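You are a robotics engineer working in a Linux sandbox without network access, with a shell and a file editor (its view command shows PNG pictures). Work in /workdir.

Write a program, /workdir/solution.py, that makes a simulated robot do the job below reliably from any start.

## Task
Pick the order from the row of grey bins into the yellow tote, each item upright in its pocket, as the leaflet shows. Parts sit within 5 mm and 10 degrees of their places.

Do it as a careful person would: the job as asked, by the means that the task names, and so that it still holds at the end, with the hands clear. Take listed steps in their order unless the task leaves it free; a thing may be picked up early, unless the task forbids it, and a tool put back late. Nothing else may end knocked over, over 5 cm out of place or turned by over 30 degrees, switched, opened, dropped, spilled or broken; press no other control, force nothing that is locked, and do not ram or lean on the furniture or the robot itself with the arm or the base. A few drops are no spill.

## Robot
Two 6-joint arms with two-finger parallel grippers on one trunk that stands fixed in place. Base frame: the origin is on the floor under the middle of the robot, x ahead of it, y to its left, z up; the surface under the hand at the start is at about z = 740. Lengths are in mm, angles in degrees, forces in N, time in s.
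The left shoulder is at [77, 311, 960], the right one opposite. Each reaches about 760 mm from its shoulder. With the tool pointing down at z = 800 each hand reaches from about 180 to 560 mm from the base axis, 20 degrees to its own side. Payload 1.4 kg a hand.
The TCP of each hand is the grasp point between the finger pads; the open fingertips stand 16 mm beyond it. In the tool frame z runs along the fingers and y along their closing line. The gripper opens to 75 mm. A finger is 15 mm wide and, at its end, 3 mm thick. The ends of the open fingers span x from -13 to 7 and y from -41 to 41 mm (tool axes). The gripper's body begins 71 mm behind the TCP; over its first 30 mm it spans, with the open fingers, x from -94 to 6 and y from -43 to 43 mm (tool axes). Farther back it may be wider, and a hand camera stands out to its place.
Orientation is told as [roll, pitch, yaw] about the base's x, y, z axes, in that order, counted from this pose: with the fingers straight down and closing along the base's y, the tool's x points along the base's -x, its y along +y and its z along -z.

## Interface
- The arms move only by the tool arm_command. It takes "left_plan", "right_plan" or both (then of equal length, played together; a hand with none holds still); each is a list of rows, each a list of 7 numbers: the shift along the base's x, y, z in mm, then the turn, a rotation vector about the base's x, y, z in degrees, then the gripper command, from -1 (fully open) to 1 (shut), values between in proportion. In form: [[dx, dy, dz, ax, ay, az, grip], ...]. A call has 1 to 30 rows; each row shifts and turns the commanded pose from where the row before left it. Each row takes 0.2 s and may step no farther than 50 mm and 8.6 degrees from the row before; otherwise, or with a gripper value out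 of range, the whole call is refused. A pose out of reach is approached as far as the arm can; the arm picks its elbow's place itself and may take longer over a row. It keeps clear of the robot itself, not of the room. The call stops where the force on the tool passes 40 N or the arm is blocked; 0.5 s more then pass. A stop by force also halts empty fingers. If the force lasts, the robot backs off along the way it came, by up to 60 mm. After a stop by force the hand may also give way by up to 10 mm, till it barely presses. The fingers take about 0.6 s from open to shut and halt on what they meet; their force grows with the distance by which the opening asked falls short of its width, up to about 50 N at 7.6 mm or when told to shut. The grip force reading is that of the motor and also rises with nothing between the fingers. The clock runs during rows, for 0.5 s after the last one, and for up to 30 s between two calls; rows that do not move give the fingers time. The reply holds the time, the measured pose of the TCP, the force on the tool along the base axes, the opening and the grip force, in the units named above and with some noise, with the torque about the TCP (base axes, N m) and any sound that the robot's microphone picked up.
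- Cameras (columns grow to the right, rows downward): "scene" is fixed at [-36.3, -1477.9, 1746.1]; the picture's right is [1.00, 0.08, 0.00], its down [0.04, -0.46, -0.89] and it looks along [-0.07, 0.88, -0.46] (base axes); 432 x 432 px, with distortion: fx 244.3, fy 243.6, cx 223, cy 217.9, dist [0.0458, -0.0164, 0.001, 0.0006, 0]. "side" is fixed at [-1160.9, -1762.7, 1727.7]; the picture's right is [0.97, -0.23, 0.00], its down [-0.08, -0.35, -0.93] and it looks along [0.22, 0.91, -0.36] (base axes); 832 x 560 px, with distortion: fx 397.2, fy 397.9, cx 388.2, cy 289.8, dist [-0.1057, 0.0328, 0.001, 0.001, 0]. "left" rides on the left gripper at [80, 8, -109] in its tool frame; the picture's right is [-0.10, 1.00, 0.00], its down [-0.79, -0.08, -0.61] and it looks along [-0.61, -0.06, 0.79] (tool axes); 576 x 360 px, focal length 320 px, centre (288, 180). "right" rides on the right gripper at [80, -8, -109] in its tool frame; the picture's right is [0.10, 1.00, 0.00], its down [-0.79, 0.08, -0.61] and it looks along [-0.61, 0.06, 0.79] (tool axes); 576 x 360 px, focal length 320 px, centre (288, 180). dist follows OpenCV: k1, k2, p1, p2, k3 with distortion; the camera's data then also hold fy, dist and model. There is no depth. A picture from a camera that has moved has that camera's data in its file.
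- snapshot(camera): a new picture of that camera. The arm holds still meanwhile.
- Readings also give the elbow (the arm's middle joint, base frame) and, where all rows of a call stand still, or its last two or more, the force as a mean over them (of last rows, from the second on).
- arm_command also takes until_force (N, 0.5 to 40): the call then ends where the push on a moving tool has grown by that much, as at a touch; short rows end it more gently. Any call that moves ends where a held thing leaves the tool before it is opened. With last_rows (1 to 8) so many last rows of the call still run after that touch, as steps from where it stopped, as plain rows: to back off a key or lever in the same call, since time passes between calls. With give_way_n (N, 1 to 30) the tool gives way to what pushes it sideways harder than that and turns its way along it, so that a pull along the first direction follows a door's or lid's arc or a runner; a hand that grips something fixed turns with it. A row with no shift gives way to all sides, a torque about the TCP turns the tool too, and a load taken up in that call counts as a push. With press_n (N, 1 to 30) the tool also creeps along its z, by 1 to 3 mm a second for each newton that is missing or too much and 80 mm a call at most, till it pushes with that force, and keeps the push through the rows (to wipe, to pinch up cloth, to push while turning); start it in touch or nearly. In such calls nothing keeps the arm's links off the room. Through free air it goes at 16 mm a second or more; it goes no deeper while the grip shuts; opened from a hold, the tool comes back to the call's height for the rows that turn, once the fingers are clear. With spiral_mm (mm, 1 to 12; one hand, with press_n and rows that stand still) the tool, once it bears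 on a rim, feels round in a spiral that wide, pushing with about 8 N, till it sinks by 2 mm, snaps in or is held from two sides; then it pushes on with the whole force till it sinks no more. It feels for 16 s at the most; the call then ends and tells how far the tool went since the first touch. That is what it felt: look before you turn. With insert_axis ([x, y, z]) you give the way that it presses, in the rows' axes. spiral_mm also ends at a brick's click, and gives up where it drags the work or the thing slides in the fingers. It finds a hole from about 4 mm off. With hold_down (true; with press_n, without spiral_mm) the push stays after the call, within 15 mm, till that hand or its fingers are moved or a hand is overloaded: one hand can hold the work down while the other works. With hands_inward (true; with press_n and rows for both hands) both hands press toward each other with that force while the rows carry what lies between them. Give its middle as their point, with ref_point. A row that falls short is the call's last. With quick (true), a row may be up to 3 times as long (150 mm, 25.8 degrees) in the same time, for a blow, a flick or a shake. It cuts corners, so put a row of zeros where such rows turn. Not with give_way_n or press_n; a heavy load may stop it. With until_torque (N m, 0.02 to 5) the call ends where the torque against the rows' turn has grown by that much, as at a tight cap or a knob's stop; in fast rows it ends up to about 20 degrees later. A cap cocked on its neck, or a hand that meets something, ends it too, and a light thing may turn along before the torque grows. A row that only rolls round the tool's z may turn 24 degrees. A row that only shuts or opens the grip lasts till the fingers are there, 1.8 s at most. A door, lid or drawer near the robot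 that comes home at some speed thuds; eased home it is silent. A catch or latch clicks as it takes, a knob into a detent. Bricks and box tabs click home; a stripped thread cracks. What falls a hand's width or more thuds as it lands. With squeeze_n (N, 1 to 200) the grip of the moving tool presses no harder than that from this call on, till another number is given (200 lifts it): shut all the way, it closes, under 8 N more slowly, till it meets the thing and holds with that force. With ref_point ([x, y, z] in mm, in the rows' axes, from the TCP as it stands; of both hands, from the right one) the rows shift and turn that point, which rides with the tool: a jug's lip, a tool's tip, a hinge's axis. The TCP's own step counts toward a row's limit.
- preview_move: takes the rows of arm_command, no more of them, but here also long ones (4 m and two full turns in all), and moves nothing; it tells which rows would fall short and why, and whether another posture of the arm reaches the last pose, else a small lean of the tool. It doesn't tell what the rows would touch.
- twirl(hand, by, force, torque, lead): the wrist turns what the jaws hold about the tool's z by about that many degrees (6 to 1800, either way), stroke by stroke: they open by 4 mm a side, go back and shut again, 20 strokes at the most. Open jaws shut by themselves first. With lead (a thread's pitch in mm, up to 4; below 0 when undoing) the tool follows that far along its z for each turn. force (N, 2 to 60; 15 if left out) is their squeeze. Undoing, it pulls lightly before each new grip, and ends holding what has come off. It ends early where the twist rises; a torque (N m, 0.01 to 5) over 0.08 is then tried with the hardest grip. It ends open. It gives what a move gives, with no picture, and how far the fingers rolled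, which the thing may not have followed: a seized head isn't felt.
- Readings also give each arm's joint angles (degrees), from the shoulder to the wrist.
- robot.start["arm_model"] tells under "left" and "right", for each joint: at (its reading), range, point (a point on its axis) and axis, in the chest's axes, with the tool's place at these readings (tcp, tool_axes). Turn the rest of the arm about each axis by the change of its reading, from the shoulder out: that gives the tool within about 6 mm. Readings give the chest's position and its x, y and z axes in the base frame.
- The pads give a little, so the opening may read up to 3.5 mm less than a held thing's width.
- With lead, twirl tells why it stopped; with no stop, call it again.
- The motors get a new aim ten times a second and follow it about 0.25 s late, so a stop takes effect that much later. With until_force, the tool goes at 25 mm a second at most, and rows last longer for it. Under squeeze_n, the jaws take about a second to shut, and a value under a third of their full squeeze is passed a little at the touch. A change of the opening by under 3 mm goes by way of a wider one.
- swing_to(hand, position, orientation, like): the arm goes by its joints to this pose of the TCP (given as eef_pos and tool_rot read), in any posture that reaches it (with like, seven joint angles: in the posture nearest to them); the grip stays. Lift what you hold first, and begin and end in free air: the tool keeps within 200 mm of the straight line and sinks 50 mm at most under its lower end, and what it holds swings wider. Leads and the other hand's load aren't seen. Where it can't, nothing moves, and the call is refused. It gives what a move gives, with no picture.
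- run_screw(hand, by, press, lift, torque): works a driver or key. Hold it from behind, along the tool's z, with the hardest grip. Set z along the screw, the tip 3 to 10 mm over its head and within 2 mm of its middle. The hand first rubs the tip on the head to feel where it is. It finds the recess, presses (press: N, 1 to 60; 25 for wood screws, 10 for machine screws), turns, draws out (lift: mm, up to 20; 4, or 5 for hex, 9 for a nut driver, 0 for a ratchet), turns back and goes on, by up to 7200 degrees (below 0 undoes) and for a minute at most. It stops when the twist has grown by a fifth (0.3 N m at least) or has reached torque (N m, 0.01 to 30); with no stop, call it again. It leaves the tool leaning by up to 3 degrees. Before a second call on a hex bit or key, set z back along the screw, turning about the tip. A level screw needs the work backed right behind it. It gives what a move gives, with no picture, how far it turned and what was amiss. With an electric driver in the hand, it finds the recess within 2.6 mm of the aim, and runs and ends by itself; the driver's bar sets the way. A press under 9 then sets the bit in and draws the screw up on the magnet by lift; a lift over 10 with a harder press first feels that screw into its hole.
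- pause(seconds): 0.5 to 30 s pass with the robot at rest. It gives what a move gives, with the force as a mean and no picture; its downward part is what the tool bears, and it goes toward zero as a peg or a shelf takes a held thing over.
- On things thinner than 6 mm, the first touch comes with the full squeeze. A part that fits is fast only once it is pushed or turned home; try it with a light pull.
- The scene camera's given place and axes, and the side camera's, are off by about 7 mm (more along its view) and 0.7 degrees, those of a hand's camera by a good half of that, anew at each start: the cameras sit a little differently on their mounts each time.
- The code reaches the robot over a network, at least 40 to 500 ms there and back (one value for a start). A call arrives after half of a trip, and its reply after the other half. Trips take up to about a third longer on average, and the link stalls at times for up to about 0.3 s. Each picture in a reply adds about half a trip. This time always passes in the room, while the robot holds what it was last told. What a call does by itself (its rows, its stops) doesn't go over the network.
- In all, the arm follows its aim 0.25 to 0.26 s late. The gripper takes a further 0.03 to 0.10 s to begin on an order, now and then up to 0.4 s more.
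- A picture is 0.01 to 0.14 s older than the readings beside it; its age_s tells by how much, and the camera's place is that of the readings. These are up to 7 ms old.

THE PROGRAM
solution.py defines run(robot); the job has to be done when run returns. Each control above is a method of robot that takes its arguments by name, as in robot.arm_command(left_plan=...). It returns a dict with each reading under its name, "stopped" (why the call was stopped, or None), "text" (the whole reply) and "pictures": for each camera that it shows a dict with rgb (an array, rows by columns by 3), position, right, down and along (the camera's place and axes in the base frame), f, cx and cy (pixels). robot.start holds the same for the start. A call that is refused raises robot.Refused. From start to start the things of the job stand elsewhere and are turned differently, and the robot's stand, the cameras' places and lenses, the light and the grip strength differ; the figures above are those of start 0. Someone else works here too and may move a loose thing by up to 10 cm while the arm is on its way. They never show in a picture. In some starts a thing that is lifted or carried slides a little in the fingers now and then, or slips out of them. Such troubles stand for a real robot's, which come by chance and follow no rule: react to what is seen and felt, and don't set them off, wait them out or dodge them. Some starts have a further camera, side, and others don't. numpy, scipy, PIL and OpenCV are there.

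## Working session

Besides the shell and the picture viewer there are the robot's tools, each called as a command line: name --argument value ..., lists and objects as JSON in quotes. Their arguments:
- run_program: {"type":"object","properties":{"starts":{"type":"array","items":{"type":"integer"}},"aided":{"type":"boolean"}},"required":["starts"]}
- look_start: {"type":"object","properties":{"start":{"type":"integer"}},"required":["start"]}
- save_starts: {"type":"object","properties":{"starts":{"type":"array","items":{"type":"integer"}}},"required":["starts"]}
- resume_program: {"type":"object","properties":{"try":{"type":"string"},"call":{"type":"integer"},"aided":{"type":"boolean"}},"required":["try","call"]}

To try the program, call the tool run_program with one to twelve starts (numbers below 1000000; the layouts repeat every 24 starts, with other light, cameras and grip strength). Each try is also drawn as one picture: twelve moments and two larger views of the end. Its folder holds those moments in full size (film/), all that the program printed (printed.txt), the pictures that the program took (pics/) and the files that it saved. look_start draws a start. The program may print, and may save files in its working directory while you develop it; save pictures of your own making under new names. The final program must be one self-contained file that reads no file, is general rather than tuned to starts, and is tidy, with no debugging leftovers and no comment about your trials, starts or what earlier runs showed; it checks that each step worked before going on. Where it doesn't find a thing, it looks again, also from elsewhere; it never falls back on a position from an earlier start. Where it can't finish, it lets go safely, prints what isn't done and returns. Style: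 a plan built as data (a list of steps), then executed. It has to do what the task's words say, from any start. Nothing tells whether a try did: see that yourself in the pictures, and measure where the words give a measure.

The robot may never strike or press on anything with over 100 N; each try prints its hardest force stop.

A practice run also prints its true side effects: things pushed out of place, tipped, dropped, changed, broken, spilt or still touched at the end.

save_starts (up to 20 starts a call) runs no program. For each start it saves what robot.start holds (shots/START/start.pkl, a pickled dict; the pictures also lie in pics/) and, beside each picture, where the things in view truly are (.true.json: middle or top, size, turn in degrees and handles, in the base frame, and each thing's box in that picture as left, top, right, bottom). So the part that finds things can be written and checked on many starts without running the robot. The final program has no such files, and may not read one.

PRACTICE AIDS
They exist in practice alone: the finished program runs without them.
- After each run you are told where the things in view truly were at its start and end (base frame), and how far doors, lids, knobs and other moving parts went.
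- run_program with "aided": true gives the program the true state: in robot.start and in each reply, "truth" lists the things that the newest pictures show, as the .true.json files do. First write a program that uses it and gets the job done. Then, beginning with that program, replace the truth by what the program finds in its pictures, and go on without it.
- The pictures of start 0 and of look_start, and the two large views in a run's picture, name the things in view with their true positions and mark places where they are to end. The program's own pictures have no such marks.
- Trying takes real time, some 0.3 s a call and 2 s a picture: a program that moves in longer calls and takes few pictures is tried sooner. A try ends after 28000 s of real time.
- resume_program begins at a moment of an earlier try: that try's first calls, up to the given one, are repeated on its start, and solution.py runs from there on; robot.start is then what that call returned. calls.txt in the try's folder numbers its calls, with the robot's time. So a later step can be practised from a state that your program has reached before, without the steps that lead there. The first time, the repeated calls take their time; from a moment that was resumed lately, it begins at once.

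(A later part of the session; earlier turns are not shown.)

View /workdir/tmp/m.png

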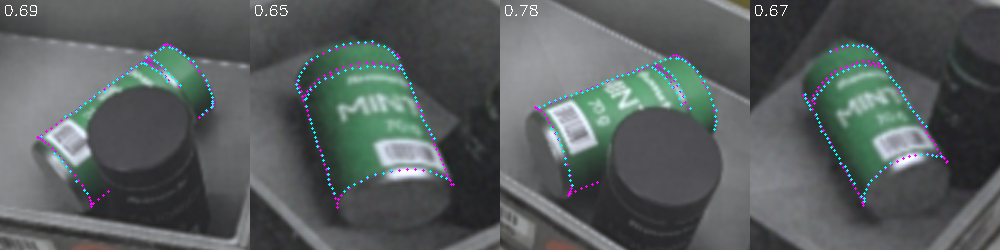

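```bash
cd /workdir && wc -l src/*.py hooks.py && cat src/a_base.py
```

```text
  238 src/a_base.py
  254 src/b_arm.py
  599 src/c_see.py
  133 src/d_plan.py
  551 src/e_job.py
   88 hooks.py
 1863 total
"""Pick an order from the grey bins into the pockets of the yellow tote.

The hand cameras are calibrated on the tote, the table is surveyed, and a list of steps that
follows the leaflet is carried out. Every grasp and every release is planned against a model of
what stands on the table, aimed with a fresh picture and checked afterwards.

Lengths are in mm and angles in degrees. A pose is a 4 x 4 matrix. Poses are true poses in the
base frame unless they are called "read", which is what the motors tell and are told.
"""
from collections import namedtuple
from dataclasses import dataclass
from itertools import cycle

import cv2
import numpy as np
from scipy import ndimage
from scipy.optimize import least_squares, linear_sum_assignment
from scipy.spatial.transform import Rotation, Slerp

# ---------------------------------------------------------------------------------------------
# The job
# ---------------------------------------------------------------------------------------------

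# Half the footprint, the height, the hue with its tolerance, and the heights that have this hue.
Kind = namedtuple("Kind", "name half height round hue bands", defaults=(None, None))

CAN_BANDS = ((5, 70.2), (72.5, 86))
VITAMIN = Kind("vitamin jar", (22, 22), 86, True, (27, 6), CAN_BANDS)
LIGHTS = Kind("fairy light box", (22, 22), 90, False, (214, 12), ((1, 54), (74.3, 90)))
MINT = Kind("mint tin", (22, 22), 86, True, (138, 18), CAN_BANDS)
CRAYON = Kind("crayon box", (26, 14), 92, False, (4, 8), ((2, 55.9), (76.1, 92)))
ZINC = Kind("zinc jar", (22, 22), 86, True, (266, 15), CAN_BANDS)
LIQUORICE = Kind("liquorice tin", (22, 22), 86, True)
BULB = Kind("bulb box", (21, 21), 78, False)
CHALK = Kind("chalk box", (25, 13), 84, False, (45, 6), ((1, 50.5), (69.3, 84)))
BIN = Kind("bin", (97, 72), 65, False)
TOTE = Kind("tote", (179.1, 92.9), 43.4, False, (57, 9))
FINGER = Kind("finger", None, None, False)
OTHER_GOODS = (ZINC, LIQUORICE, BULB, CHALK)

# The leaflet's steps in their order: the goods, and their pockets as (column, row). Columns
# count from the tote's middle toward the box pockets, row 1 is the one with the square pockets.
LEAFLET = (
    (VITAMIN, ((-2, 1), (-1, 1), (0, -1))),
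    (LIGHTS, ((1, 1), (2, 1))),
    (MINT, ((-2, -1), (-1, -1), (0, 1))),
    (CRAYON, ((1, -1), (2, -1))),
)
ORDERED_GOODS = tuple(kind for kind, _ in LEAFLET)
POCKETS = {pocket: kind for kind, pockets in LEAFLET for pocket in pockets}

TABLE = 740.0
BIN_FLOOR = 4.0                 # heights are above the table
BIN_WALL = 7.0
POCKET_PITCH = (69.0, 43.0)
POCKET_PLAY = 1.8
POCKET_FLOOR = 6.2
FOAM_TOP = 34.1
CHAMFER = 3.1
TOTE_INSIDE = (172.6, 85.95)


class Failure(Exception):
    """A step did not work."""


@dataclass(eq=False)
class Thing:
    """Something on the table; its pose is that of the middle of its foot."""
    kind: Kind
    pose: np.ndarray
    pocket: tuple = None
    fallen: bool = False

    @property
    def xy(self):
        return self.pose[:2, 3]

    @property
    def yaw(self):
        return yaw_of(self.pose)


# ---------------------------------------------------------------------------------------------
# Geometry
# ---------------------------------------------------------------------------------------------

def turn(axis, angle):
    """The pose that turns about axis 0, 1 or 2; the angle may be an array."""
    angle = np.radians(angle)
    pose = np.tile(np.eye(4), np.shape(angle) + (1, 1))
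    i, j = (axis + 1) % 3, (axis + 2) % 3
    pose[..., i, i] = pose[..., j, j] = np.cos(angle)
    pose[..., j, i] = np.sin(angle)
    pose[..., i, j] = -np.sin(angle)
    return pose


def shift(x=0.0, y=0.0, z=0.0):
    offset = np.stack(np.broadcast_arrays(x, y, z), -1)
    pose = np.tile(np.eye(4), offset.shape[:-1] + (1, 1))
    pose[..., :3, 3] = offset
    return pose


def nudge(six):
    """The pose made of a shift and a rotation vector."""
    pose = np.eye(4)
    pose[:3, 3] = six[:3]
    pose[:3, :3] = cv2.Rodrigues(np.radians(np.asarray(six[3:6], float)))[0]
    return pose


def six_of(pose):
    return np.concatenate([pose[..., :3, 3],
                           Rotation.from_matrix(pose[..., :3, :3]).as_rotvec(degrees=True)], -1)


def inverse(pose):
    return np.linalg.inv(pose)


def carry(pose, points):
    return points @ np.swapaxes(pose[..., :3, :3], -1, -2) + pose[..., None, :3, 3]


def yaw_of(pose):
    return np.degrees(np.arctan2(pose[..., 1, 0], pose[..., 0, 0]))


def tilt_of(pose):
    return np.degrees(np.arccos(np.clip(pose[..., 2, 2], -1, 1)))


def apart(pose, other):
    return np.linalg.norm(pose[:3, 3] - other[:3, 3])


def wrap(angle, period=360.0):
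    return (angle + period / 2) % period - period / 2


def standing(x, y, z, yaw):
    return shift(x, y, z) @ turn(2, yaw)


def at_height(pose, z):
    return shift(z=z - pose[2, 3]) @ pose


def tool_pose(x, y, z, heading, lean):
    """The fingers close level and lean from straight down toward the heading."""
    return standing(x, y, z, heading) @ turn(1, 180.0 - np.asarray(lean))


def middle_of(thing):
    return thing.pose @ shift(z=thing.kind.height / 2)


def period_of(kind):
    """The least turn about its own axis that leaves a thing's shape as it is; fine steps if round."""
    return 10.0 if kind.round else 90.0 if kind.half[0] == kind.half[1] else 180.0


def outline_distance(kind, points):
    """Signed distance of points, given in a thing's own frame, from its outline."""
    if kind.round:
        return np.hypot(points[..., 0], points[..., 1]) - kind.half[0]
    return box_distance(abs(points[..., 0]) - kind.half[0], abs(points[..., 1]) - kind.half[1])


def box_distance(a, b):
    return np.hypot(np.maximum(a, 0), np.maximum(b, 0)) + np.minimum(np.maximum(a, b), 0)


def solid_distance(thing, points):
    """Signed distance of points from a thing; bins and the tote are hollow."""
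    local = (points - thing.pose[:3, 3]) @ thing.pose[:3, :3]
    side, height = outline_distance(thing.kind, local), local[..., 2]
    above = height - thing.kind.height
    if thing.kind not in (BIN, TOTE):
        return box_distance(side, np.maximum(above, -height))
    rim = box_distance(abs(side + BIN_WALL / 2) - BIN_WALL / 2, above)
    return np.minimum(rim, box_distance(side, height - (FOAM_TOP if thing.kind is TOTE else BIN_FLOOR)))


def pocket_pose(tote_pose, pocket):
    return tote_pose @ shift(pocket[0] * POCKET_PITCH[0], pocket[1] * POCKET_PITCH[1], POCKET_FLOOR)


# ---------------------------------------------------------------------------------------------
# The arm's model. Joints: heading, shoulder, elbow, wrist pitch, wrist side, roll.
# ---------------------------------------------------------------------------------------------

SHOULDER_OUT, UPPER_ARM, FOREARM, ELBOW_BEND = 20.0, 264.0, 252.25, 13.76
WRIST, HAND, CRANK = 74.0, 166.3, 44.0
JOINT_LOW = np.array([-120.0, -88.0, 30.0, -88.0, -88.0, -118.0])
JOINT_HIGH = np.array([120.0, 118.0, 175.0, 88.0, 88.0, 118.0])
FULL_OPENING = 75.0

# A finger in the tool frame: the x of its front and back edge, and its thickness, along z.
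FINGER_Z = (16, 8, 0, -12, -21, -30, -42, -53)
FINGER_FRONT = 7.0
FINGER_BACK = (-12, -20, -28, -35, -41, -47, -57, -85)
FINGER_THICKNESS = (2.5, 3.5, 4.5, 6.5, 10, 14, 18.5, 23)
# Likewise for the outline of its end, as it shows in the hand's camera: z, back edge, thickness.
FINGER_OUTLINE = ((-30, -40.0, 12.9), (-12, -28.7, 5.7), (0, -21.3, 3.6), (8, -14.9, 2.2), (16, -7.5, 0.3))
FINGER_PAD = 0.7


def forward_kinematics(q):
    """The tool's pose, from the point where the first joint's axis is at shoulder height."""
    heading, shoulder, elbow, pitch, side, roll = np.moveaxis(q, -1, 0)
    return (turn(2, heading) @ shift(SHOULDER_OUT) @ turn(1, shoulder) @ shift(z=UPPER_ARM)
            @ turn(1, elbow - ELBOW_BEND) @ shift(z=FOREARM) @ turn(1, pitch + ELBOW_BEND)
            @ shift(z=WRIST) @ turn(0, -side) @ turn(2, roll) @ shift(CRANK, 0, HAND))


def inverse_kinematics(pose):
    """The joints for a pose; beyond reach the elbow reads less than straight."""
    x, z = pose[..., :3, 0], pose[..., :3, 2]
    wrist = pose[..., :3, 3] - HAND * z - CRANK * x
    heading = np.arctan2(wrist[..., 1], wrist[..., 0])
    out = np.stack([np.cos(heading), np.sin(heading), 0 * heading], -1)
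    side = np.arcsin(np.clip(z[..., 1] * out[..., 0] - z[..., 0] * out[..., 1], -1, 1))
    slope = np.arctan2((z * out).sum(-1), z[..., 2]) % (2 * np.pi)
    far = (wrist * out).sum(-1) - SHOULDER_OUT - WRIST * np.sin(slope)
    high = wrist[..., 2] - WRIST * np.cos(slope)
    cosine = (far ** 2 + high ** 2 - UPPER_ARM ** 2 - FOREARM ** 2) / (2 * UPPER_ARM * FOREARM)
    bend = np.arccos(np.clip(cosine, -1, 1))
    shoulder = np.arctan2(far, high) - np.arctan2(FOREARM * np.sin(bend),
                                                  UPPER_ARM + FOREARM * np.cos(bend))
    level = np.cos(slope)[..., None] * out - np.sin(slope)[..., None] * np.array([0, 0, 1.0])
    roll = np.arctan2((x * np.cross(z, level)).sum(-1), (x * level).sum(-1))
    q = np.degrees(np.stack([heading, shoulder, bend, slope - shoulder - bend, side, roll], -1))
    q[..., 2] += ELBOW_BEND - 100 * np.maximum(cosine - 1, 0)
    q[..., 3] -= ELBOW_BEND
    return q
```

```bash
cd /workdir && cat src/b_arm.py
```

```text
def gravity_torques(q):
    """What the arm's own weight puts on the shoulder, elbow, wrist pitch and wrist side, in N m."""
    _, shoulder, elbow, pitch, side, _ = np.moveaxis(np.radians(q), -1, 0)
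    slope = shoulder + elbow + pitch
    at_pitch = np.sin(slope) * (0.94 + 0.45 * np.cos(side))
    at_elbow = at_pitch + 5.1 * np.sin(shoulder + elbow - np.radians(ELBOW_BEND))
    return np.stack([at_elbow + 8.4 * np.sin(shoulder), at_elbow, at_pitch,
                     -0.45 * np.cos(slope) * np.sin(side)], -1)


# The right arm's joints where the readings are adjusted to tell the TCP's place truly.
ADJUSTED_AT = np.array([5.0, 35.0, 63.0, 82.0, 0.0, 0.0])
# How the true arm differs from its readings, as expected values and their spreads.
OFFSETS, SAG, FOOT, MOUNT = slice(0, 6), slice(6, 10), slice(10, 16), slice(16, 22)
FLAWS_EXPECTED = np.array([0, 0, 0, 0, 0, 0, 0.05, 0.1, 0.5, 0.8,
                           0, 0, 0, 0, -0.9, 0, 0, 0, 0, 0, 0, 0])
FLAWS_SPREAD = np.array([1, 1.5, 1.5, 3, 2, 3.5, 0.05, 0.25, 0.25, 0.8,
                         2, 2, 1.5, 0.3, 0.5, 0.1, 2.5, 2.5, 5, 0.4, 0.4, 0.4])

ROW_SHIFT, ROW_TURN, MOST_ROWS = 40.0, 7.0, 30
ROW_STRETCH = 0.07              # a nearly straight elbow strays from its reading unless it goes slowly
CARRY_HEIGHT = 942.0            # of the TCP, with a load clear of everything on the table
SQUEEZE = 30.0
TOUCHES = (10.0, 15.0, 21.0)    # the pushes that count as a touch, tried in turn
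SHARES = np.linspace(0, 1, 49)  # how a path is sampled

# The robot's stand and an arm's foot, with the room that the robot keeps from them.
STAND = Thing(Kind("stand", (181, 431), 876, False), np.eye(4))
ARM_FOOT = Kind("arm foot", (82, 82), 1000, True)


def camera_pose(data):
    pose = shift(*data["position"])
    axes = np.array([data["right"], data["down"], data["along"]], float).T
    pose[:3, :3] = Rotation.from_matrix(axes).as_matrix()
    return pose


def steps_between(reads):
    """The shifts and turns that lead from each of these poses to the next."""
    turns = reads[1:, :3, :3] @ np.swapaxes(reads[:-1, :3, :3], 1, 2)
    return np.hstack([np.diff(reads[:, :3, 3], axis=0), Rotation.from_matrix(turns).as_rotvec(degrees=True)])


def play(arms, paths, **options):
    """Lead arms along paths of read poses, together; gives the reason if the robot stopped."""
    steps = np.array([steps_between(path) for path in paths])
    sizes = (np.linalg.norm(steps.reshape(len(paths), -1, 2, 3), axis=3) / (ROW_SHIFT, ROW_TURN)).max((0, 2))
    for arm, path in zip(arms, paths):
        bends = np.clip(arm.read_joints(path)[:, 2] - ELBOW_BEND, 14.0, 90.0)
        sizes = np.maximum(sizes, abs(np.diff(1 / np.sin(np.radians(bends)))) / ROW_STRETCH)
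    effort = np.concatenate([[0.0], np.cumsum(sizes + 1e-6)])
    marks = np.linspace(0, effort[-1], int(effort[-1]) + 2)
    plans = {}
    for arm, path in zip(arms, paths):
        reads = shift(*(np.interp(marks, effort, values) for values in path[:, :3, 3].T))
        reads[:, :3, :3] = Slerp(effort, Rotation.from_matrix(path[:, :3, :3]))(marks).as_matrix()
        plans[f"{arm.name}_plan"] = [[*row, arm.grip] for row in steps_between(reads).tolist() + [[0.0] * 6]]
    for first in range(0, len(marks), MOST_ROWS):
        reply = arms[0].robot.arm_command(**{name: rows[first:first + MOST_ROWS] for name, rows in plans.items()},
                                          **options)
        for arm in arms:
            arm.reply = reply
        if reply["stopped"]:
            return reply["stopped"]
    return None


class Arm:
    """One arm with its gripper and its camera, moved in true poses."""

    def __init__(self, robot, name):
        self.robot, self.name = robot, name
        self.side = 1 if name == "left" else -1
        self.base = shift(60.0, 300.0 * self.side, 960.0)
        self.flaws = FLAWS_EXPECTED.copy()
        self.reply = robot.start
        self.mount = inverse(self.read_pose()) @ camera_pose(robot.start["pictures"][name])
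        self.opening = FULL_OPENING
        self.load = None
        self.keep_out = 0.0
        self.misgivings = []            # tool poses at which something went wrong
        self.first_picture = Picture(self, robot.start["pictures"][name])

    def reading(self, name):
        return self.reply[f"{self.name}_{name}"]

    def read_pose(self):
        roll, pitch, yaw = self.reading("tool_rot")
        return (shift(*self.reading("eef_pos")) @ turn(2, yaw) @ turn(1, pitch) @ turn(0, roll)
                @ turn(1, 180.0))

    def read_joints(self, read_pose):
        return inverse_kinematics(inverse(self.base) @ read_pose)

    @staticmethod
    def joint_errors(q, flaws):
        errors = flaws[OFFSETS] + np.zeros_like(q)
        errors[..., 1:5] += flaws[SAG] * gravity_torques(q)
        return errors

    def foot(self, flaws):
        """Where an arm with these flaws seems to be mounted."""
        q, tilt = ADJUSTED_AT * (-self.side, 1, 1, 1, 1, 1), nudge(flaws[FOOT])
        read, true = forward_kinematics(np.array([q, q + self.joint_errors(q, flaws)]))
        return self.base @ shift(*(read - tilt @ true + tilt)[:3, 3]) @ tilt

    def tool_at(self, q, flaws=None):
        flaws = self.flaws if flaws is None else flaws
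        return self.foot(flaws) @ forward_kinematics(q + self.joint_errors(q, flaws))

    def camera_at(self, q, flaws=None):
        flaws = self.flaws if flaws is None else flaws
        return self.tool_at(q, flaws) @ self.mount @ nudge(flaws[MOUNT])

    def joints_for(self, pose):
        """What the joints have to read for the tool to be at this pose."""
        true = inverse_kinematics(inverse(self.foot(self.flaws)) @ pose)
        return true - self.joint_errors(true - self.flaws[OFFSETS], self.flaws)

    def elbow_room(self, pose, q):
        """How much straighter the elbow may get, both as it reads and as it truly is."""
        return np.minimum(q[..., 2], inverse_kinematics(inverse(self.base) @ pose)[..., 2]) - JOINT_LOW[2]

    def joint_room(self, pose):
        """How far the joints are from their limits at this pose; below 0 it is out of reach."""
        q = self.joints_for(pose)
        return np.minimum(np.minimum(q - JOINT_LOW, JOINT_HIGH - q).min(-1), self.elbow_room(pose, q))

    def body_room(self, poses):
        """How much closer the robot would let the hand come to its own body."""
        reads = self.base @ forward_kinematics(self.joints_for(poses))
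        points = carry(reads, np.array([(88, 9 * self.side, -120), (-4, 58, -61), (-4, -58, -61), (0, 0, 10)]))
        parts = (STAND, Thing(ARM_FOOT, at_height(self.base, 0.0)))
        return np.min([solid_distance(part, points) for part in parts], (0, -1)) - self.keep_out

    def bearing(self, xy):
        """The heading and the distance of a place, from the first joint's axis."""
        x, y = np.moveaxis(xy - self.base[:2, 3], -1, 0)
        return np.degrees(np.arctan2(y, x)), np.hypot(x, y)

    def polar_pose(self, heading, distance, z, lean, twist=0.0):
        x, y = (self.base @ turn(2, heading) @ shift(distance))[:2, 3]
        return tool_pose(x, y, z, heading + twist, lean)

    @property
    def pose(self):
        return self.tool_at(self.read_joints(self.read_pose()))

    @property
    def grip(self):
        return 1 - 2 * self.opening / FULL_OPENING

    def reachable(self, poses):
        """The poses, each leaned outward as little as it takes to be within reach.

        They lean about the foot of the load, which so keeps to its way.
        """
        pivots = (poses @ inverse(self.load.hold) if self.load else poses)[:, None, :3, 3]
        frames = standing(*np.moveaxis(pivots, -1, 0), self.bearing(pivots[..., :2])[0])
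        leaned = frames @ turn(1, -np.arange(0.0, 30.0, 0.5)) @ inverse(frames) @ poses[:, None]
        q = self.joints_for(leaned)
        room = np.minimum(self.elbow_room(leaned, q), JOINT_HIGH[3] - q[..., 3])
        margins = np.interp(poses[:, None, 2, 3], (CARRY_HEIGHT - 70, CARRY_HEIGHT - 10), (0.5, 7.0))
        return leaned[np.arange(len(poses)), np.minimum(room, margins).argmax(1)]

    def path_through(self, poses):
        reads = self.base @ forward_kinematics(self.joints_for(self.reachable(poses)))
        reads[0] = self.read_pose()
        return reads

    def line(self, goal):
        start = self.pose
        turned = Rotation.from_matrix(start[:3, :3].T @ goal[:3, :3]).as_rotvec()
        poses = shift(*np.outer(goal[:3, 3] - start[:3, 3], SHARES)) @ start
        poses[:, :3, :3] = start[:3, :3] @ Rotation.from_rotvec(np.outer(SHARES, turned)).as_matrix()
        return self.path_through(poses)

    def arc(self, goal):
        """A path by the joints, which never sinks below the straight line."""
        start, end = self.read_joints(self.read_pose()), self.joints_for(self.reachable(goal[None])[0])
        poses = self.tool_at(start + np.outer(SHARES, end - start))
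        heights = poses[:, 2, 3]
        poses[:, 2, 3] = np.maximum(heights, heights[0] + SHARES * (heights[-1] - heights[0]))
        return self.path_through(poses)

    def follow(self, path, **options):
        stopped = play([self], [path], **options)
        if "the robot's body" in self.reply["text"]:
            self.keep_out += 4.0
        if self.load and self.reading("width") < 0.5 * self.load.width:
            self.load, dropped = None, self.load
            raise Failure(f"the {dropped.thing.kind.name} slipped out of the fingers")
        return stopped

    def go(self, path):
        stopped = self.follow(path)
        if stopped or apart(self.read_pose(), path[-1]) > 35:
            raise Failure(f"the {self.name} arm did not arrive ({stopped or 'it fell short'})")

    def feel_to(self, goal):
        """Go straight to a pose, slowly and no farther than a touch; gives the distance left.

        The joints' friction can feel like a touch, so a stop is tried with a firmer push.
        """
        for touch in TOUCHES:
            if not self.follow(self.line(goal), until_force=touch) or apart(self.pose, goal) < 3.0:
                break
        return apart(self.pose, goal)

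    def settle(self, goal, within=0.8):
        """Go straight to a pose, and make up for what the soft joints stay behind."""
        for _ in range(4):
            miss = six_of(inverse(goal) @ self.pose)
            if np.linalg.norm(miss[:3]) < within and np.linalg.norm(miss[3:]) < within / 2:
                return
            self.go(self.line(goal))

    def rise(self):
        """Straight up; an arm that has been pressing on something stays low at the first go."""
        for _ in range(2):
            if self.pose[2, 3] < CARRY_HEIGHT - 15:
                self.go(self.line(at_height(self.pose, CARRY_HEIGHT)))

    def travel(self, goal):
        """Up, across and down to a pose."""
        self.rise()
        self.go(self.arc(at_height(goal, max(goal[2, 3], CARRY_HEIGHT))))
        if goal[2, 3] < CARRY_HEIGHT:
            self.go(self.line(goal))

    def set_fingers(self, opening):
        self.opening = float(opening)
        rows = [[0.0] * 6 + [self.grip]] * 3
        self.reply = self.robot.arm_command(**{f"{self.name}_plan": rows}, squeeze_n=SQUEEZE)

    def look(self):
        """A picture; one that is taken as a joint slips is off, so two in a row have to agree."""
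        shots = []
        while len(shots) < 2 or (len(shots) < 10 and not alike(shots[-2]["rgb"], shots[-1]["rgb"])):
            shots.append(self.robot.snapshot(camera=self.name)["pictures"][self.name])
        return Picture(self, {**shots[-1], "rgb": np.mean([shot["rgb"] for shot in shots[-2:]], 0)})

    def view_of(self, place, twist=0.0, least_lean=0.0):
        """A pose from which the camera looks down on a place as steeply as the arm can."""
        heading, distance = self.bearing(place[:2])
        z, leans = CARRY_HEIGHT + 3, np.arange(least_lean, 60.0, 2.0)
        cameras = tool_pose(0.0, 0.0, z, 0.0, leans) @ self.mount
        ahead = cameras[:, 0, 3] + (cameras[:, 2, 3] - place[2]) * np.tan(np.radians(leans + 24))
        poses = np.array([self.polar_pose(heading, max(distance - gap, 200.0), z, lean, twist)
                          for gap, lean in zip(ahead, leans)])
        return poses[np.minimum(self.joint_room(poses), 10.0).argmax()]
```

```bash
cd /workdir && sed -n 1,330p src/c_see.py
```

```text
# ---------------------------------------------------------------------------------------------
# Pictures
# ---------------------------------------------------------------------------------------------

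def white_balanced(rgb):
    image = cv2.GaussianBlur(rgb.astype(np.float32), (0, 0), 0.6)
    sample = image[::4, ::4].reshape(-1, 3)
    sample = sample[sample.sum(1) > 120]
    white = np.ones(3, np.float32)
    for limit in (0.35, 0.15, 0.08):
        grey = sample[np.ptp(sample / white, axis=1) < limit * (sample / white).max(1)]
        if len(grey) > 50:
            white = np.median(grey / grey.mean(1, keepdims=True), 0)
    return image / white


def alike(rgb, other):
    """Whether two pictures show the same to within a pixel, whatever their brightness."""
    change = np.subtract(*(np.log(cv2.GaussianBlur(image.mean(2), (0, 0), 1.5) + 20) for image in (rgb, other)))
    return np.quantile(abs(change - cv2.GaussianBlur(change, (0, 0), 5)), 0.995) < 0.08


def tint_of(rgb, kind):
    """How much of this kind's colour each pixel has; that of a finger is darkness."""
    if kind is FINGER:
        return 60 * np.maximum(6 - np.log(rgb.mean(-1) + 10), 0)
    hue, tolerance = np.radians(kind.hue, dtype=np.float32)
    a = rgb[..., 0] - (rgb[..., 1] + rgb[..., 2]) / 2
    b = (rgb[..., 1] - rgb[..., 2]) * 0.866
    along, across = a * np.cos(hue) + b * np.sin(hue), abs(b * np.cos(hue) - a * np.sin(hue))
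    return np.maximum(along - 4 * np.maximum(across - np.tan(tolerance) * abs(along), 0), 0)


def sample(image, pixels):
    x, y = np.moveaxis(np.clip(pixels, -1e4, 1e4).astype(np.float32), -1, 0)
    return cv2.remap(image, np.atleast_2d(x), np.atleast_2d(y), cv2.INTER_LINEAR,
                     borderMode=cv2.BORDER_REPLICATE).reshape(x.shape + image.shape[2:])


class Picture:
    """A hand camera's picture, and where the arm was for it."""

    def __init__(self, arm, data):
        self.arm = arm
        self.joints = arm.read_joints(camera_pose(data) @ inverse(arm.mount))
        self.focal, self.centre = data["f"], np.array([data["cx"], data["cy"]]) - 0.5
        self.rgb = white_balanced(data["rgb"])
        self.opening = arm.reading("width")
        self.tints = {}

    @property
    def camera(self):
        return self.arm.camera_at(self.joints)

    @property
    def tool(self):
        return self.arm.tool_at(self.joints)

    def project(self, points, pose):
        """The pixels of points; pose is that of their frame in the camera's."""
        seen = points @ pose[:3, :3].T + pose[:3, 3]
        return self.focal * seen[..., :2] / np.maximum(seen[..., 2:], 1.0) + self.centre

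    def tint(self, kind):
        if kind not in self.tints:
            self.tints[kind] = tint_of(self.rgb, kind)
        return self.tints[kind]

    def free(self, margin):
        """1 where the picture shows the room, 0 at its border and within margin of the hand."""
        mask = np.zeros(self.rgb.shape[:2], np.uint8)
        mask[3:-3, 3:-3] = 1
        parts = [[(x, y, -64) for x in (8, -94) for y in (-62, 62)]]
        for sign in (-1, 1):
            parts.append([(x, sign * (self.opening / 2 + y), z)
                          for z, back, thickness in zip(FINGER_Z, FINGER_BACK, FINGER_THICKNESS)
                          for x in (FINGER_FRONT, back) for y in (0, thickness)])
        for part in parts:
            pixels = self.project(np.array(part, float), inverse(self.camera) @ self.tool)
            hull = cv2.convexHull(pixels.round().astype(np.int32))
            cv2.fillConvexPoly(mask, hull, 0)
            cv2.polylines(mask, [hull], True, 0, 2 * margin + 1)
        return mask.astype(np.float32)


# ---------------------------------------------------------------------------------------------
# Fitting the edges of a thing to a picture
# ---------------------------------------------------------------------------------------------

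UP = np.array([0.0, 0.0, 1.0])

# Points on a thing's edges, their normals in the picture, and the pixels where they were found.
Sighting = namedtuple("Sighting", "picture points normals found")
# A fitted pose, the share of the visible edges that were found, and those edges.
Fit = namedtuple("Fit", "pose match sighting")

# How far a thing may be from where it is believed to be, as shifts and turns.
ANYWHERE_NEAR = np.array([30, 30, 20, 5, 5, 5.0])
ON_THE_TABLE = np.array([15, 15, 1.0, 0.3, 0.3, 6])
IN_THE_FINGERS = np.array([12, 1.5, 12, 1.5, 12, 2])
IN_A_POCKET = np.array([5, 5, 4.5, 2, 2, 3])
AS_AIMED = np.array([5, 5, 1.5, 0.3, 0.3, 3])
CLOSE_BY = np.array([3, 3, 2, 0.3, 0.3, 0.5])
TUMBLED = np.array([8, 8, 8, 8, 8, 8.0])


def best_of(fits):
    return max(fits, key=lambda fit: fit.match)


def outline(kind, step, grow=0.0):
    """Points around a thing's footprint, in their order, and the outward normals there."""
    a, b = np.add(kind.half, grow)
    if kind.round:
        angles = np.linspace(0, 360, int(2 * np.pi * a / step), endpoint=False)
        normals = turn(2, angles)[:, :3, 0]
        return a * normals, normals
    points, normals = [], []
    for quarter, (out, along) in enumerate(((a, b), (b, a), (a, b), (b, a))):
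        normal, tangent = turn(2, 90.0 * quarter)[:3, :2].T
        spread = np.linspace(-along, along, int(2 * along / step) + 1)
        points += [out * normal + place * tangent for place in spread]
        normals += [normal] * len(spread)
    return np.array(points), np.array(normals)


def goods_edges(kind, eye):
    """Where the colour ends, seen from eye: points, their tangents, and directions away from it."""
    points, normals = outline(kind, 3.0)
    tangents = np.cross(UP, normals)
    ahead = ((eye - points) * normals).sum(1)
    facing = ahead > 0
    steepness = (eye[2] - kind.height) / np.linalg.norm(eye - kind.height * UP)
    top = (facing != (steepness > 0)) & ~(-0.05 < steepness < 0.4)      # seen flat on, a top shines grey
    edges = [(points[top] + kind.height * UP, tangents[top], normals[top] + UP)]
    (foot, below), (above, _) = kind.bands
    for height, away in ((foot, -UP), (below, UP), (above, -UP)):
        plain = ahead > 0.3 * (height != foot) * np.linalg.norm(eye - points - height * UP, axis=1)
        edges.append(np.broadcast_arrays(points[plain] + height * UP, tangents[plain], away))
    heights = np.concatenate([np.arange(low + 2.0, high, 3.0) for low, high in kind.bands])[:, None]
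    for index in np.flatnonzero(facing != np.roll(facing, 1)):
        away = normals[index] + normals[index - 1]
        faded = away * (0.2 if kind.round else 0.65)        # the colour ends just short of the side
        edges.append(np.broadcast_arrays(points[index] - faded + heights * UP, UP, away))
    return [np.concatenate(part) for part in zip(*edges)]


def tote_edges(eye):
    """Likewise for the tote's yellow: its rim, and what shows of the floors of its pockets."""
    def ray_at(points, height):
        return points + (eye - points) * ((height - points[:, 2:]) / (eye[2] - points[:, 2:]))

    edges = []

    def add(points, away, keep):
        edges.append((points[keep], np.cross(UP, away[keep]), away[keep]))

    inside = TOTE._replace(half=TOTE_INSIDE)
    lip = FOAM_TOP - CHAMFER
    for pocket, kind in POCKETS.items():
        middle = pocket_pose(np.eye(4), pocket)[:3, 3] * (1, 1, 0)
        for height, grow in ((POCKET_FLOOR, 0.0), (lip, 0.0), (FOAM_TOP, CHAMFER)):
            points, normals = outline(kind, 5.0, POCKET_PLAY + grow)
            points = points + middle + height * UP
            at_floor, at_lip, at_top = (outline_distance(kind, ray_at(points, level) - middle) - POCKET_PLAY
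                                        for level in (POCKET_FLOOR, lip, FOAM_TOP))
            add(points, normals, (np.maximum(np.maximum(at_floor, at_lip), at_top - CHAMFER) < 0.01)
                & (np.minimum(at_floor, at_lip) < -2)
                & (outline_distance(inside, ray_at(points, TOTE.height)) < -3))
    points, normals = outline(inside, 6.0)
    facing = ((eye - points) * normals).sum(1)
    add(points + TOTE.height * UP, -normals, facing > 0)
    add(points + FOAM_TOP * UP, -normals, facing < -10)
    points, normals = outline(TOTE, 6.0)
    add(points + TOTE.height * UP, normals, ((eye - points) * normals).sum(1) < -5)
    return [np.concatenate(part) for part in zip(*edges)]


def finger_edges():
    """Likewise for a finger whose inner face lies at y = 0."""
    z = np.arange(-28.0, 15.0, 2.0)
    nodes, backs, thicknesses = np.transpose(FINGER_OUTLINE)
    inner = np.c_[np.interp(z, nodes, backs), 0 * z, z]
    outer = np.c_[FINGER_FRONT + 0 * z, np.interp(z, nodes, thicknesses), z]
    return (np.vstack([inner, outer]), np.vstack([np.gradient(inner, axis=0), np.gradient(outer, axis=0)]),
            np.repeat([[0.0, -1.0, 0.0], [0.0, 1.0, 0.0]], len(z), 0))


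def hidden(points, eye, things):
    """Which points lie behind one of the things, seen from eye."""
    covered = np.zeros(len(points), bool)
    for thing in things:
        start, end = carry(inverse(thing.pose), points), carry(inverse(thing.pose), eye[None])
        below = thing.kind.height - start[:, 2]
        share = np.clip(below / np.maximum(end[:, 2] - start[:, 2], 1e-3), 0, 1)
        ray = start + (end - start) * (np.linspace(0, 1, 16)[:, None] * share)[..., None]
        within = (outline_distance(thing.kind, ray) < 1.0) & (ray[..., 2] > -1)
        covered |= (within != within[0]).any(0)
    return covered


def visible_edges(picture, thing, others, held=False):
    """The thing's edge points that the picture should show, their pixels and their normals."""
    camera = picture.camera
    view = inverse(camera) @ thing.pose
    eye = inverse(view)[:3, 3]
    points, tangents, away = (tote_edges(eye) if thing.kind is TOTE else
                              finger_edges() if thing.kind is FINGER else goods_edges(thing.kind, eye))
    pixels = picture.project(points, view)
    normals = (picture.project(points + 0.1 * tangents, view) - pixels)[:, ::-1] * (1, -1)
    normals *= np.sign((normals * (picture.project(points + 0.1 * away, view) - pixels)).sum(1))[:, None]
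    normals /= np.linalg.norm(normals, axis=1, keepdims=True) + 1e-12
    keep = (abs(pixels - picture.centre) < picture.centre - 3).all(1)
    if not held:
        keep &= sample(picture.free(3), pixels) > 0.5
    if thing.pocket:
        keep &= points[:, 2] > FOAM_TOP
    if thing.kind is TOTE:
        for other in others:
            if other.pocket:
                keep &= outline_distance(other.kind, points - pocket_pose(np.eye(4), other.pocket)[:3, 3]) > 8
    keep &= ~hidden(carry(thing.pose, points), camera[:3, 3], [other for other in others if other is not thing])
    return points[keep], pixels[keep], normals[keep]


def best_slide(tint, pixels, normals, reach):
    """The shift in the picture, up to reach, that puts the points on the edges of a colour."""
    soft = cv2.GaussianBlur(np.sqrt(tint), (0, 0), 1.5)
    slope = np.dstack([cv2.Sobel(soft, -1, 1, 0), cv2.Sobel(soft, -1, 0, 1)])
    steps = np.linspace(-reach, reach, 2 * int(reach / 1.5) + 1)
    slides = np.stack(np.meshgrid(steps, steps), -1).reshape(-1, 2)
    scores = -np.tanh((sample(slope, pixels + slides[:, None]) * normals).sum(-1) / 6).sum(1)
    return slides[scores.argmax()]


def find_edges(tint, pixels, normals, reach):
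    """Where the colour ends along each normal, and whether it does so within reach."""
    steps = np.arange(-reach - 1, reach + 1.01, 0.5)
    lines, along = pixels[:, None] + normals[:, None] * steps[:, None], normals[:, None, ::-1] * (1, -1)
    values = np.mean([sample(tint, lines + aside * along) for aside in (-1, 0, 1)], 0)
    drops, steps = values[:, :-2] - values[:, 2:], steps[1:-1]
    best = np.clip((drops * (1 - 0.5 * (steps / (reach + 1)) ** 2)).argmax(1), 1, len(steps) - 2)
    before, peak, after = (drops[np.arange(len(best)), best + k] for k in (-1, 0, 1))
    offset = steps[best] + np.clip(0.25 * (before - after) / np.minimum(before - 2 * peak + after, -1e-6), -0.5, 0.5)
    return pixels + normals * (offset[:, None] - 0.1), (peak > 1.5) & (peak > 0.97 * np.maximum(before, after))


def misses(sighting, view):
    """How far, in pixels, the edges were found from where they should be."""
    return ((sighting.picture.project(sighting.points, view) - sighting.found) * sighting.normals).sum(1)


def softened(errors, scale):
    return errors / np.sqrt(1 + (errors / scale) ** 2)


def trace(picture, thing, others, spread, reach, held=False):
    """Fit a thing's pose to a picture; it may change by about spread, in the tool's axes if held."""
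    pivot = picture.tool if held else shift(*thing.pose[:3, 3])
    rest, to_camera, tint = inverse(pivot) @ thing.pose, inverse(picture.camera), picture.tint(thing.kind)
    fitted, change = Thing(thing.kind, thing.pose, thing.pocket), np.zeros(6)
    others = [other for other in others if other is not thing]
    zoom = 1.0 if thing.kind in (TOTE, FINGER) else max(220 / apart(picture.camera, middle_of(thing)), 1.0)
    for stage, near in enumerate(zoom * np.array([7.0, 5.0, 3.0, 2.0])):
        points, pixels, normals = visible_edges(picture, fitted, others, held)
        if len(points) < 20:
            return Fit(thing.pose, 0.0, None)
        if stage == 0:
            pixels = pixels + best_slide(tint, pixels, normals, reach)
        found, sure = find_edges(tint, pixels, normals, near)
        sighting = Sighting(picture, points[sure], normals[sure], found[sure])

        def residuals(change, scale):
            errors = misses(sighting, to_camera @ pivot @ nudge(change * spread) @ rest)
            return np.concatenate([softened(errors, scale), change])

        for scale in (50.0, near / 3)[stage > 0:]:
            change = least_squares(residuals, change, args=(scale,), method="lm").x
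        fitted.pose = pivot @ nudge(change * spread) @ rest
    good = abs(misses(sighting, to_camera @ fitted.pose)) < zoom
    return Fit(fitted.pose, good.sum() / len(points), Sighting(picture, *(part[good] for part in sighting[1:])))


def sight_fingers(picture):
    """Sightings of the open fingers, with their points in the tool frame."""
    sightings = []
    for sign in (-1, 1):
        place = np.diag([1.0, sign, 1.0, 1.0]) @ shift(y=picture.opening / 2 + FINGER_PAD)
        fit = trace(picture, Thing(FINGER, picture.tool @ place), [], FLAWS_SPREAD[MOUNT], 20, held=True)
        if fit.match > 0.7:
            sightings.append(fit.sighting._replace(points=carry(place, fit.sighting.points)))
    return sightings


def calibrate(arms, tote, sightings, fingers):
    """Find the arms' flaws and the tote's place that explain the sightings of tote and fingers."""
    def unpack(values):
        flaws = FLAWS_EXPECTED + values[3:].reshape(len(arms), -1) * FLAWS_SPREAD
        return tote.pose @ standing(20 * values[0], 20 * values[1], 0.0, 5 * values[2]), flaws

    def residuals(values, scale):
        pose, flaws = unpack(values)
        parts = [values[3:], 0.01 * values[:3]]
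        for arm, its_flaws in zip(arms, flaws):
            own = [sighting for sighting in sightings if sighting.picture.arm is arm]
            if own:
                cameras = arm.camera_at(np.array([sighting.picture.joints for sighting in own]), its_flaws)
                parts += [softened(misses(sighting, view), scale)
                          for sighting, view in zip(own, inverse(cameras) @ pose)]
            view = inverse(arm.mount @ nudge(its_flaws[MOUNT]))
            parts += [softened(misses(sighting, view), scale) for sighting in fingers if sighting.picture.arm is arm]
        return np.concatenate(parts)

    values = np.concatenate([np.zeros(3), *((arm.flaws - FLAWS_EXPECTED) / FLAWS_SPREAD for arm in arms)])
    for scale in (50.0, 1.5):
        values = least_squares(residuals, values, args=(scale,), method="lm", ftol=1e-3).x
    tote.pose, flaws = unpack(values)
    for arm, its_flaws in zip(arms, flaws):
        arm.flaws = its_flaws


def trace_held(picture, thing, others):
    """Fit a thing in the fingers, which may have sunk and turned between them."""
    def fit_from(pose):
        return trace(picture, Thing(thing.kind, pose), others, IN_THE_FINGERS, 14, held=True)

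    tool = picture.tool
    fit = fit_from(thing.pose)
```

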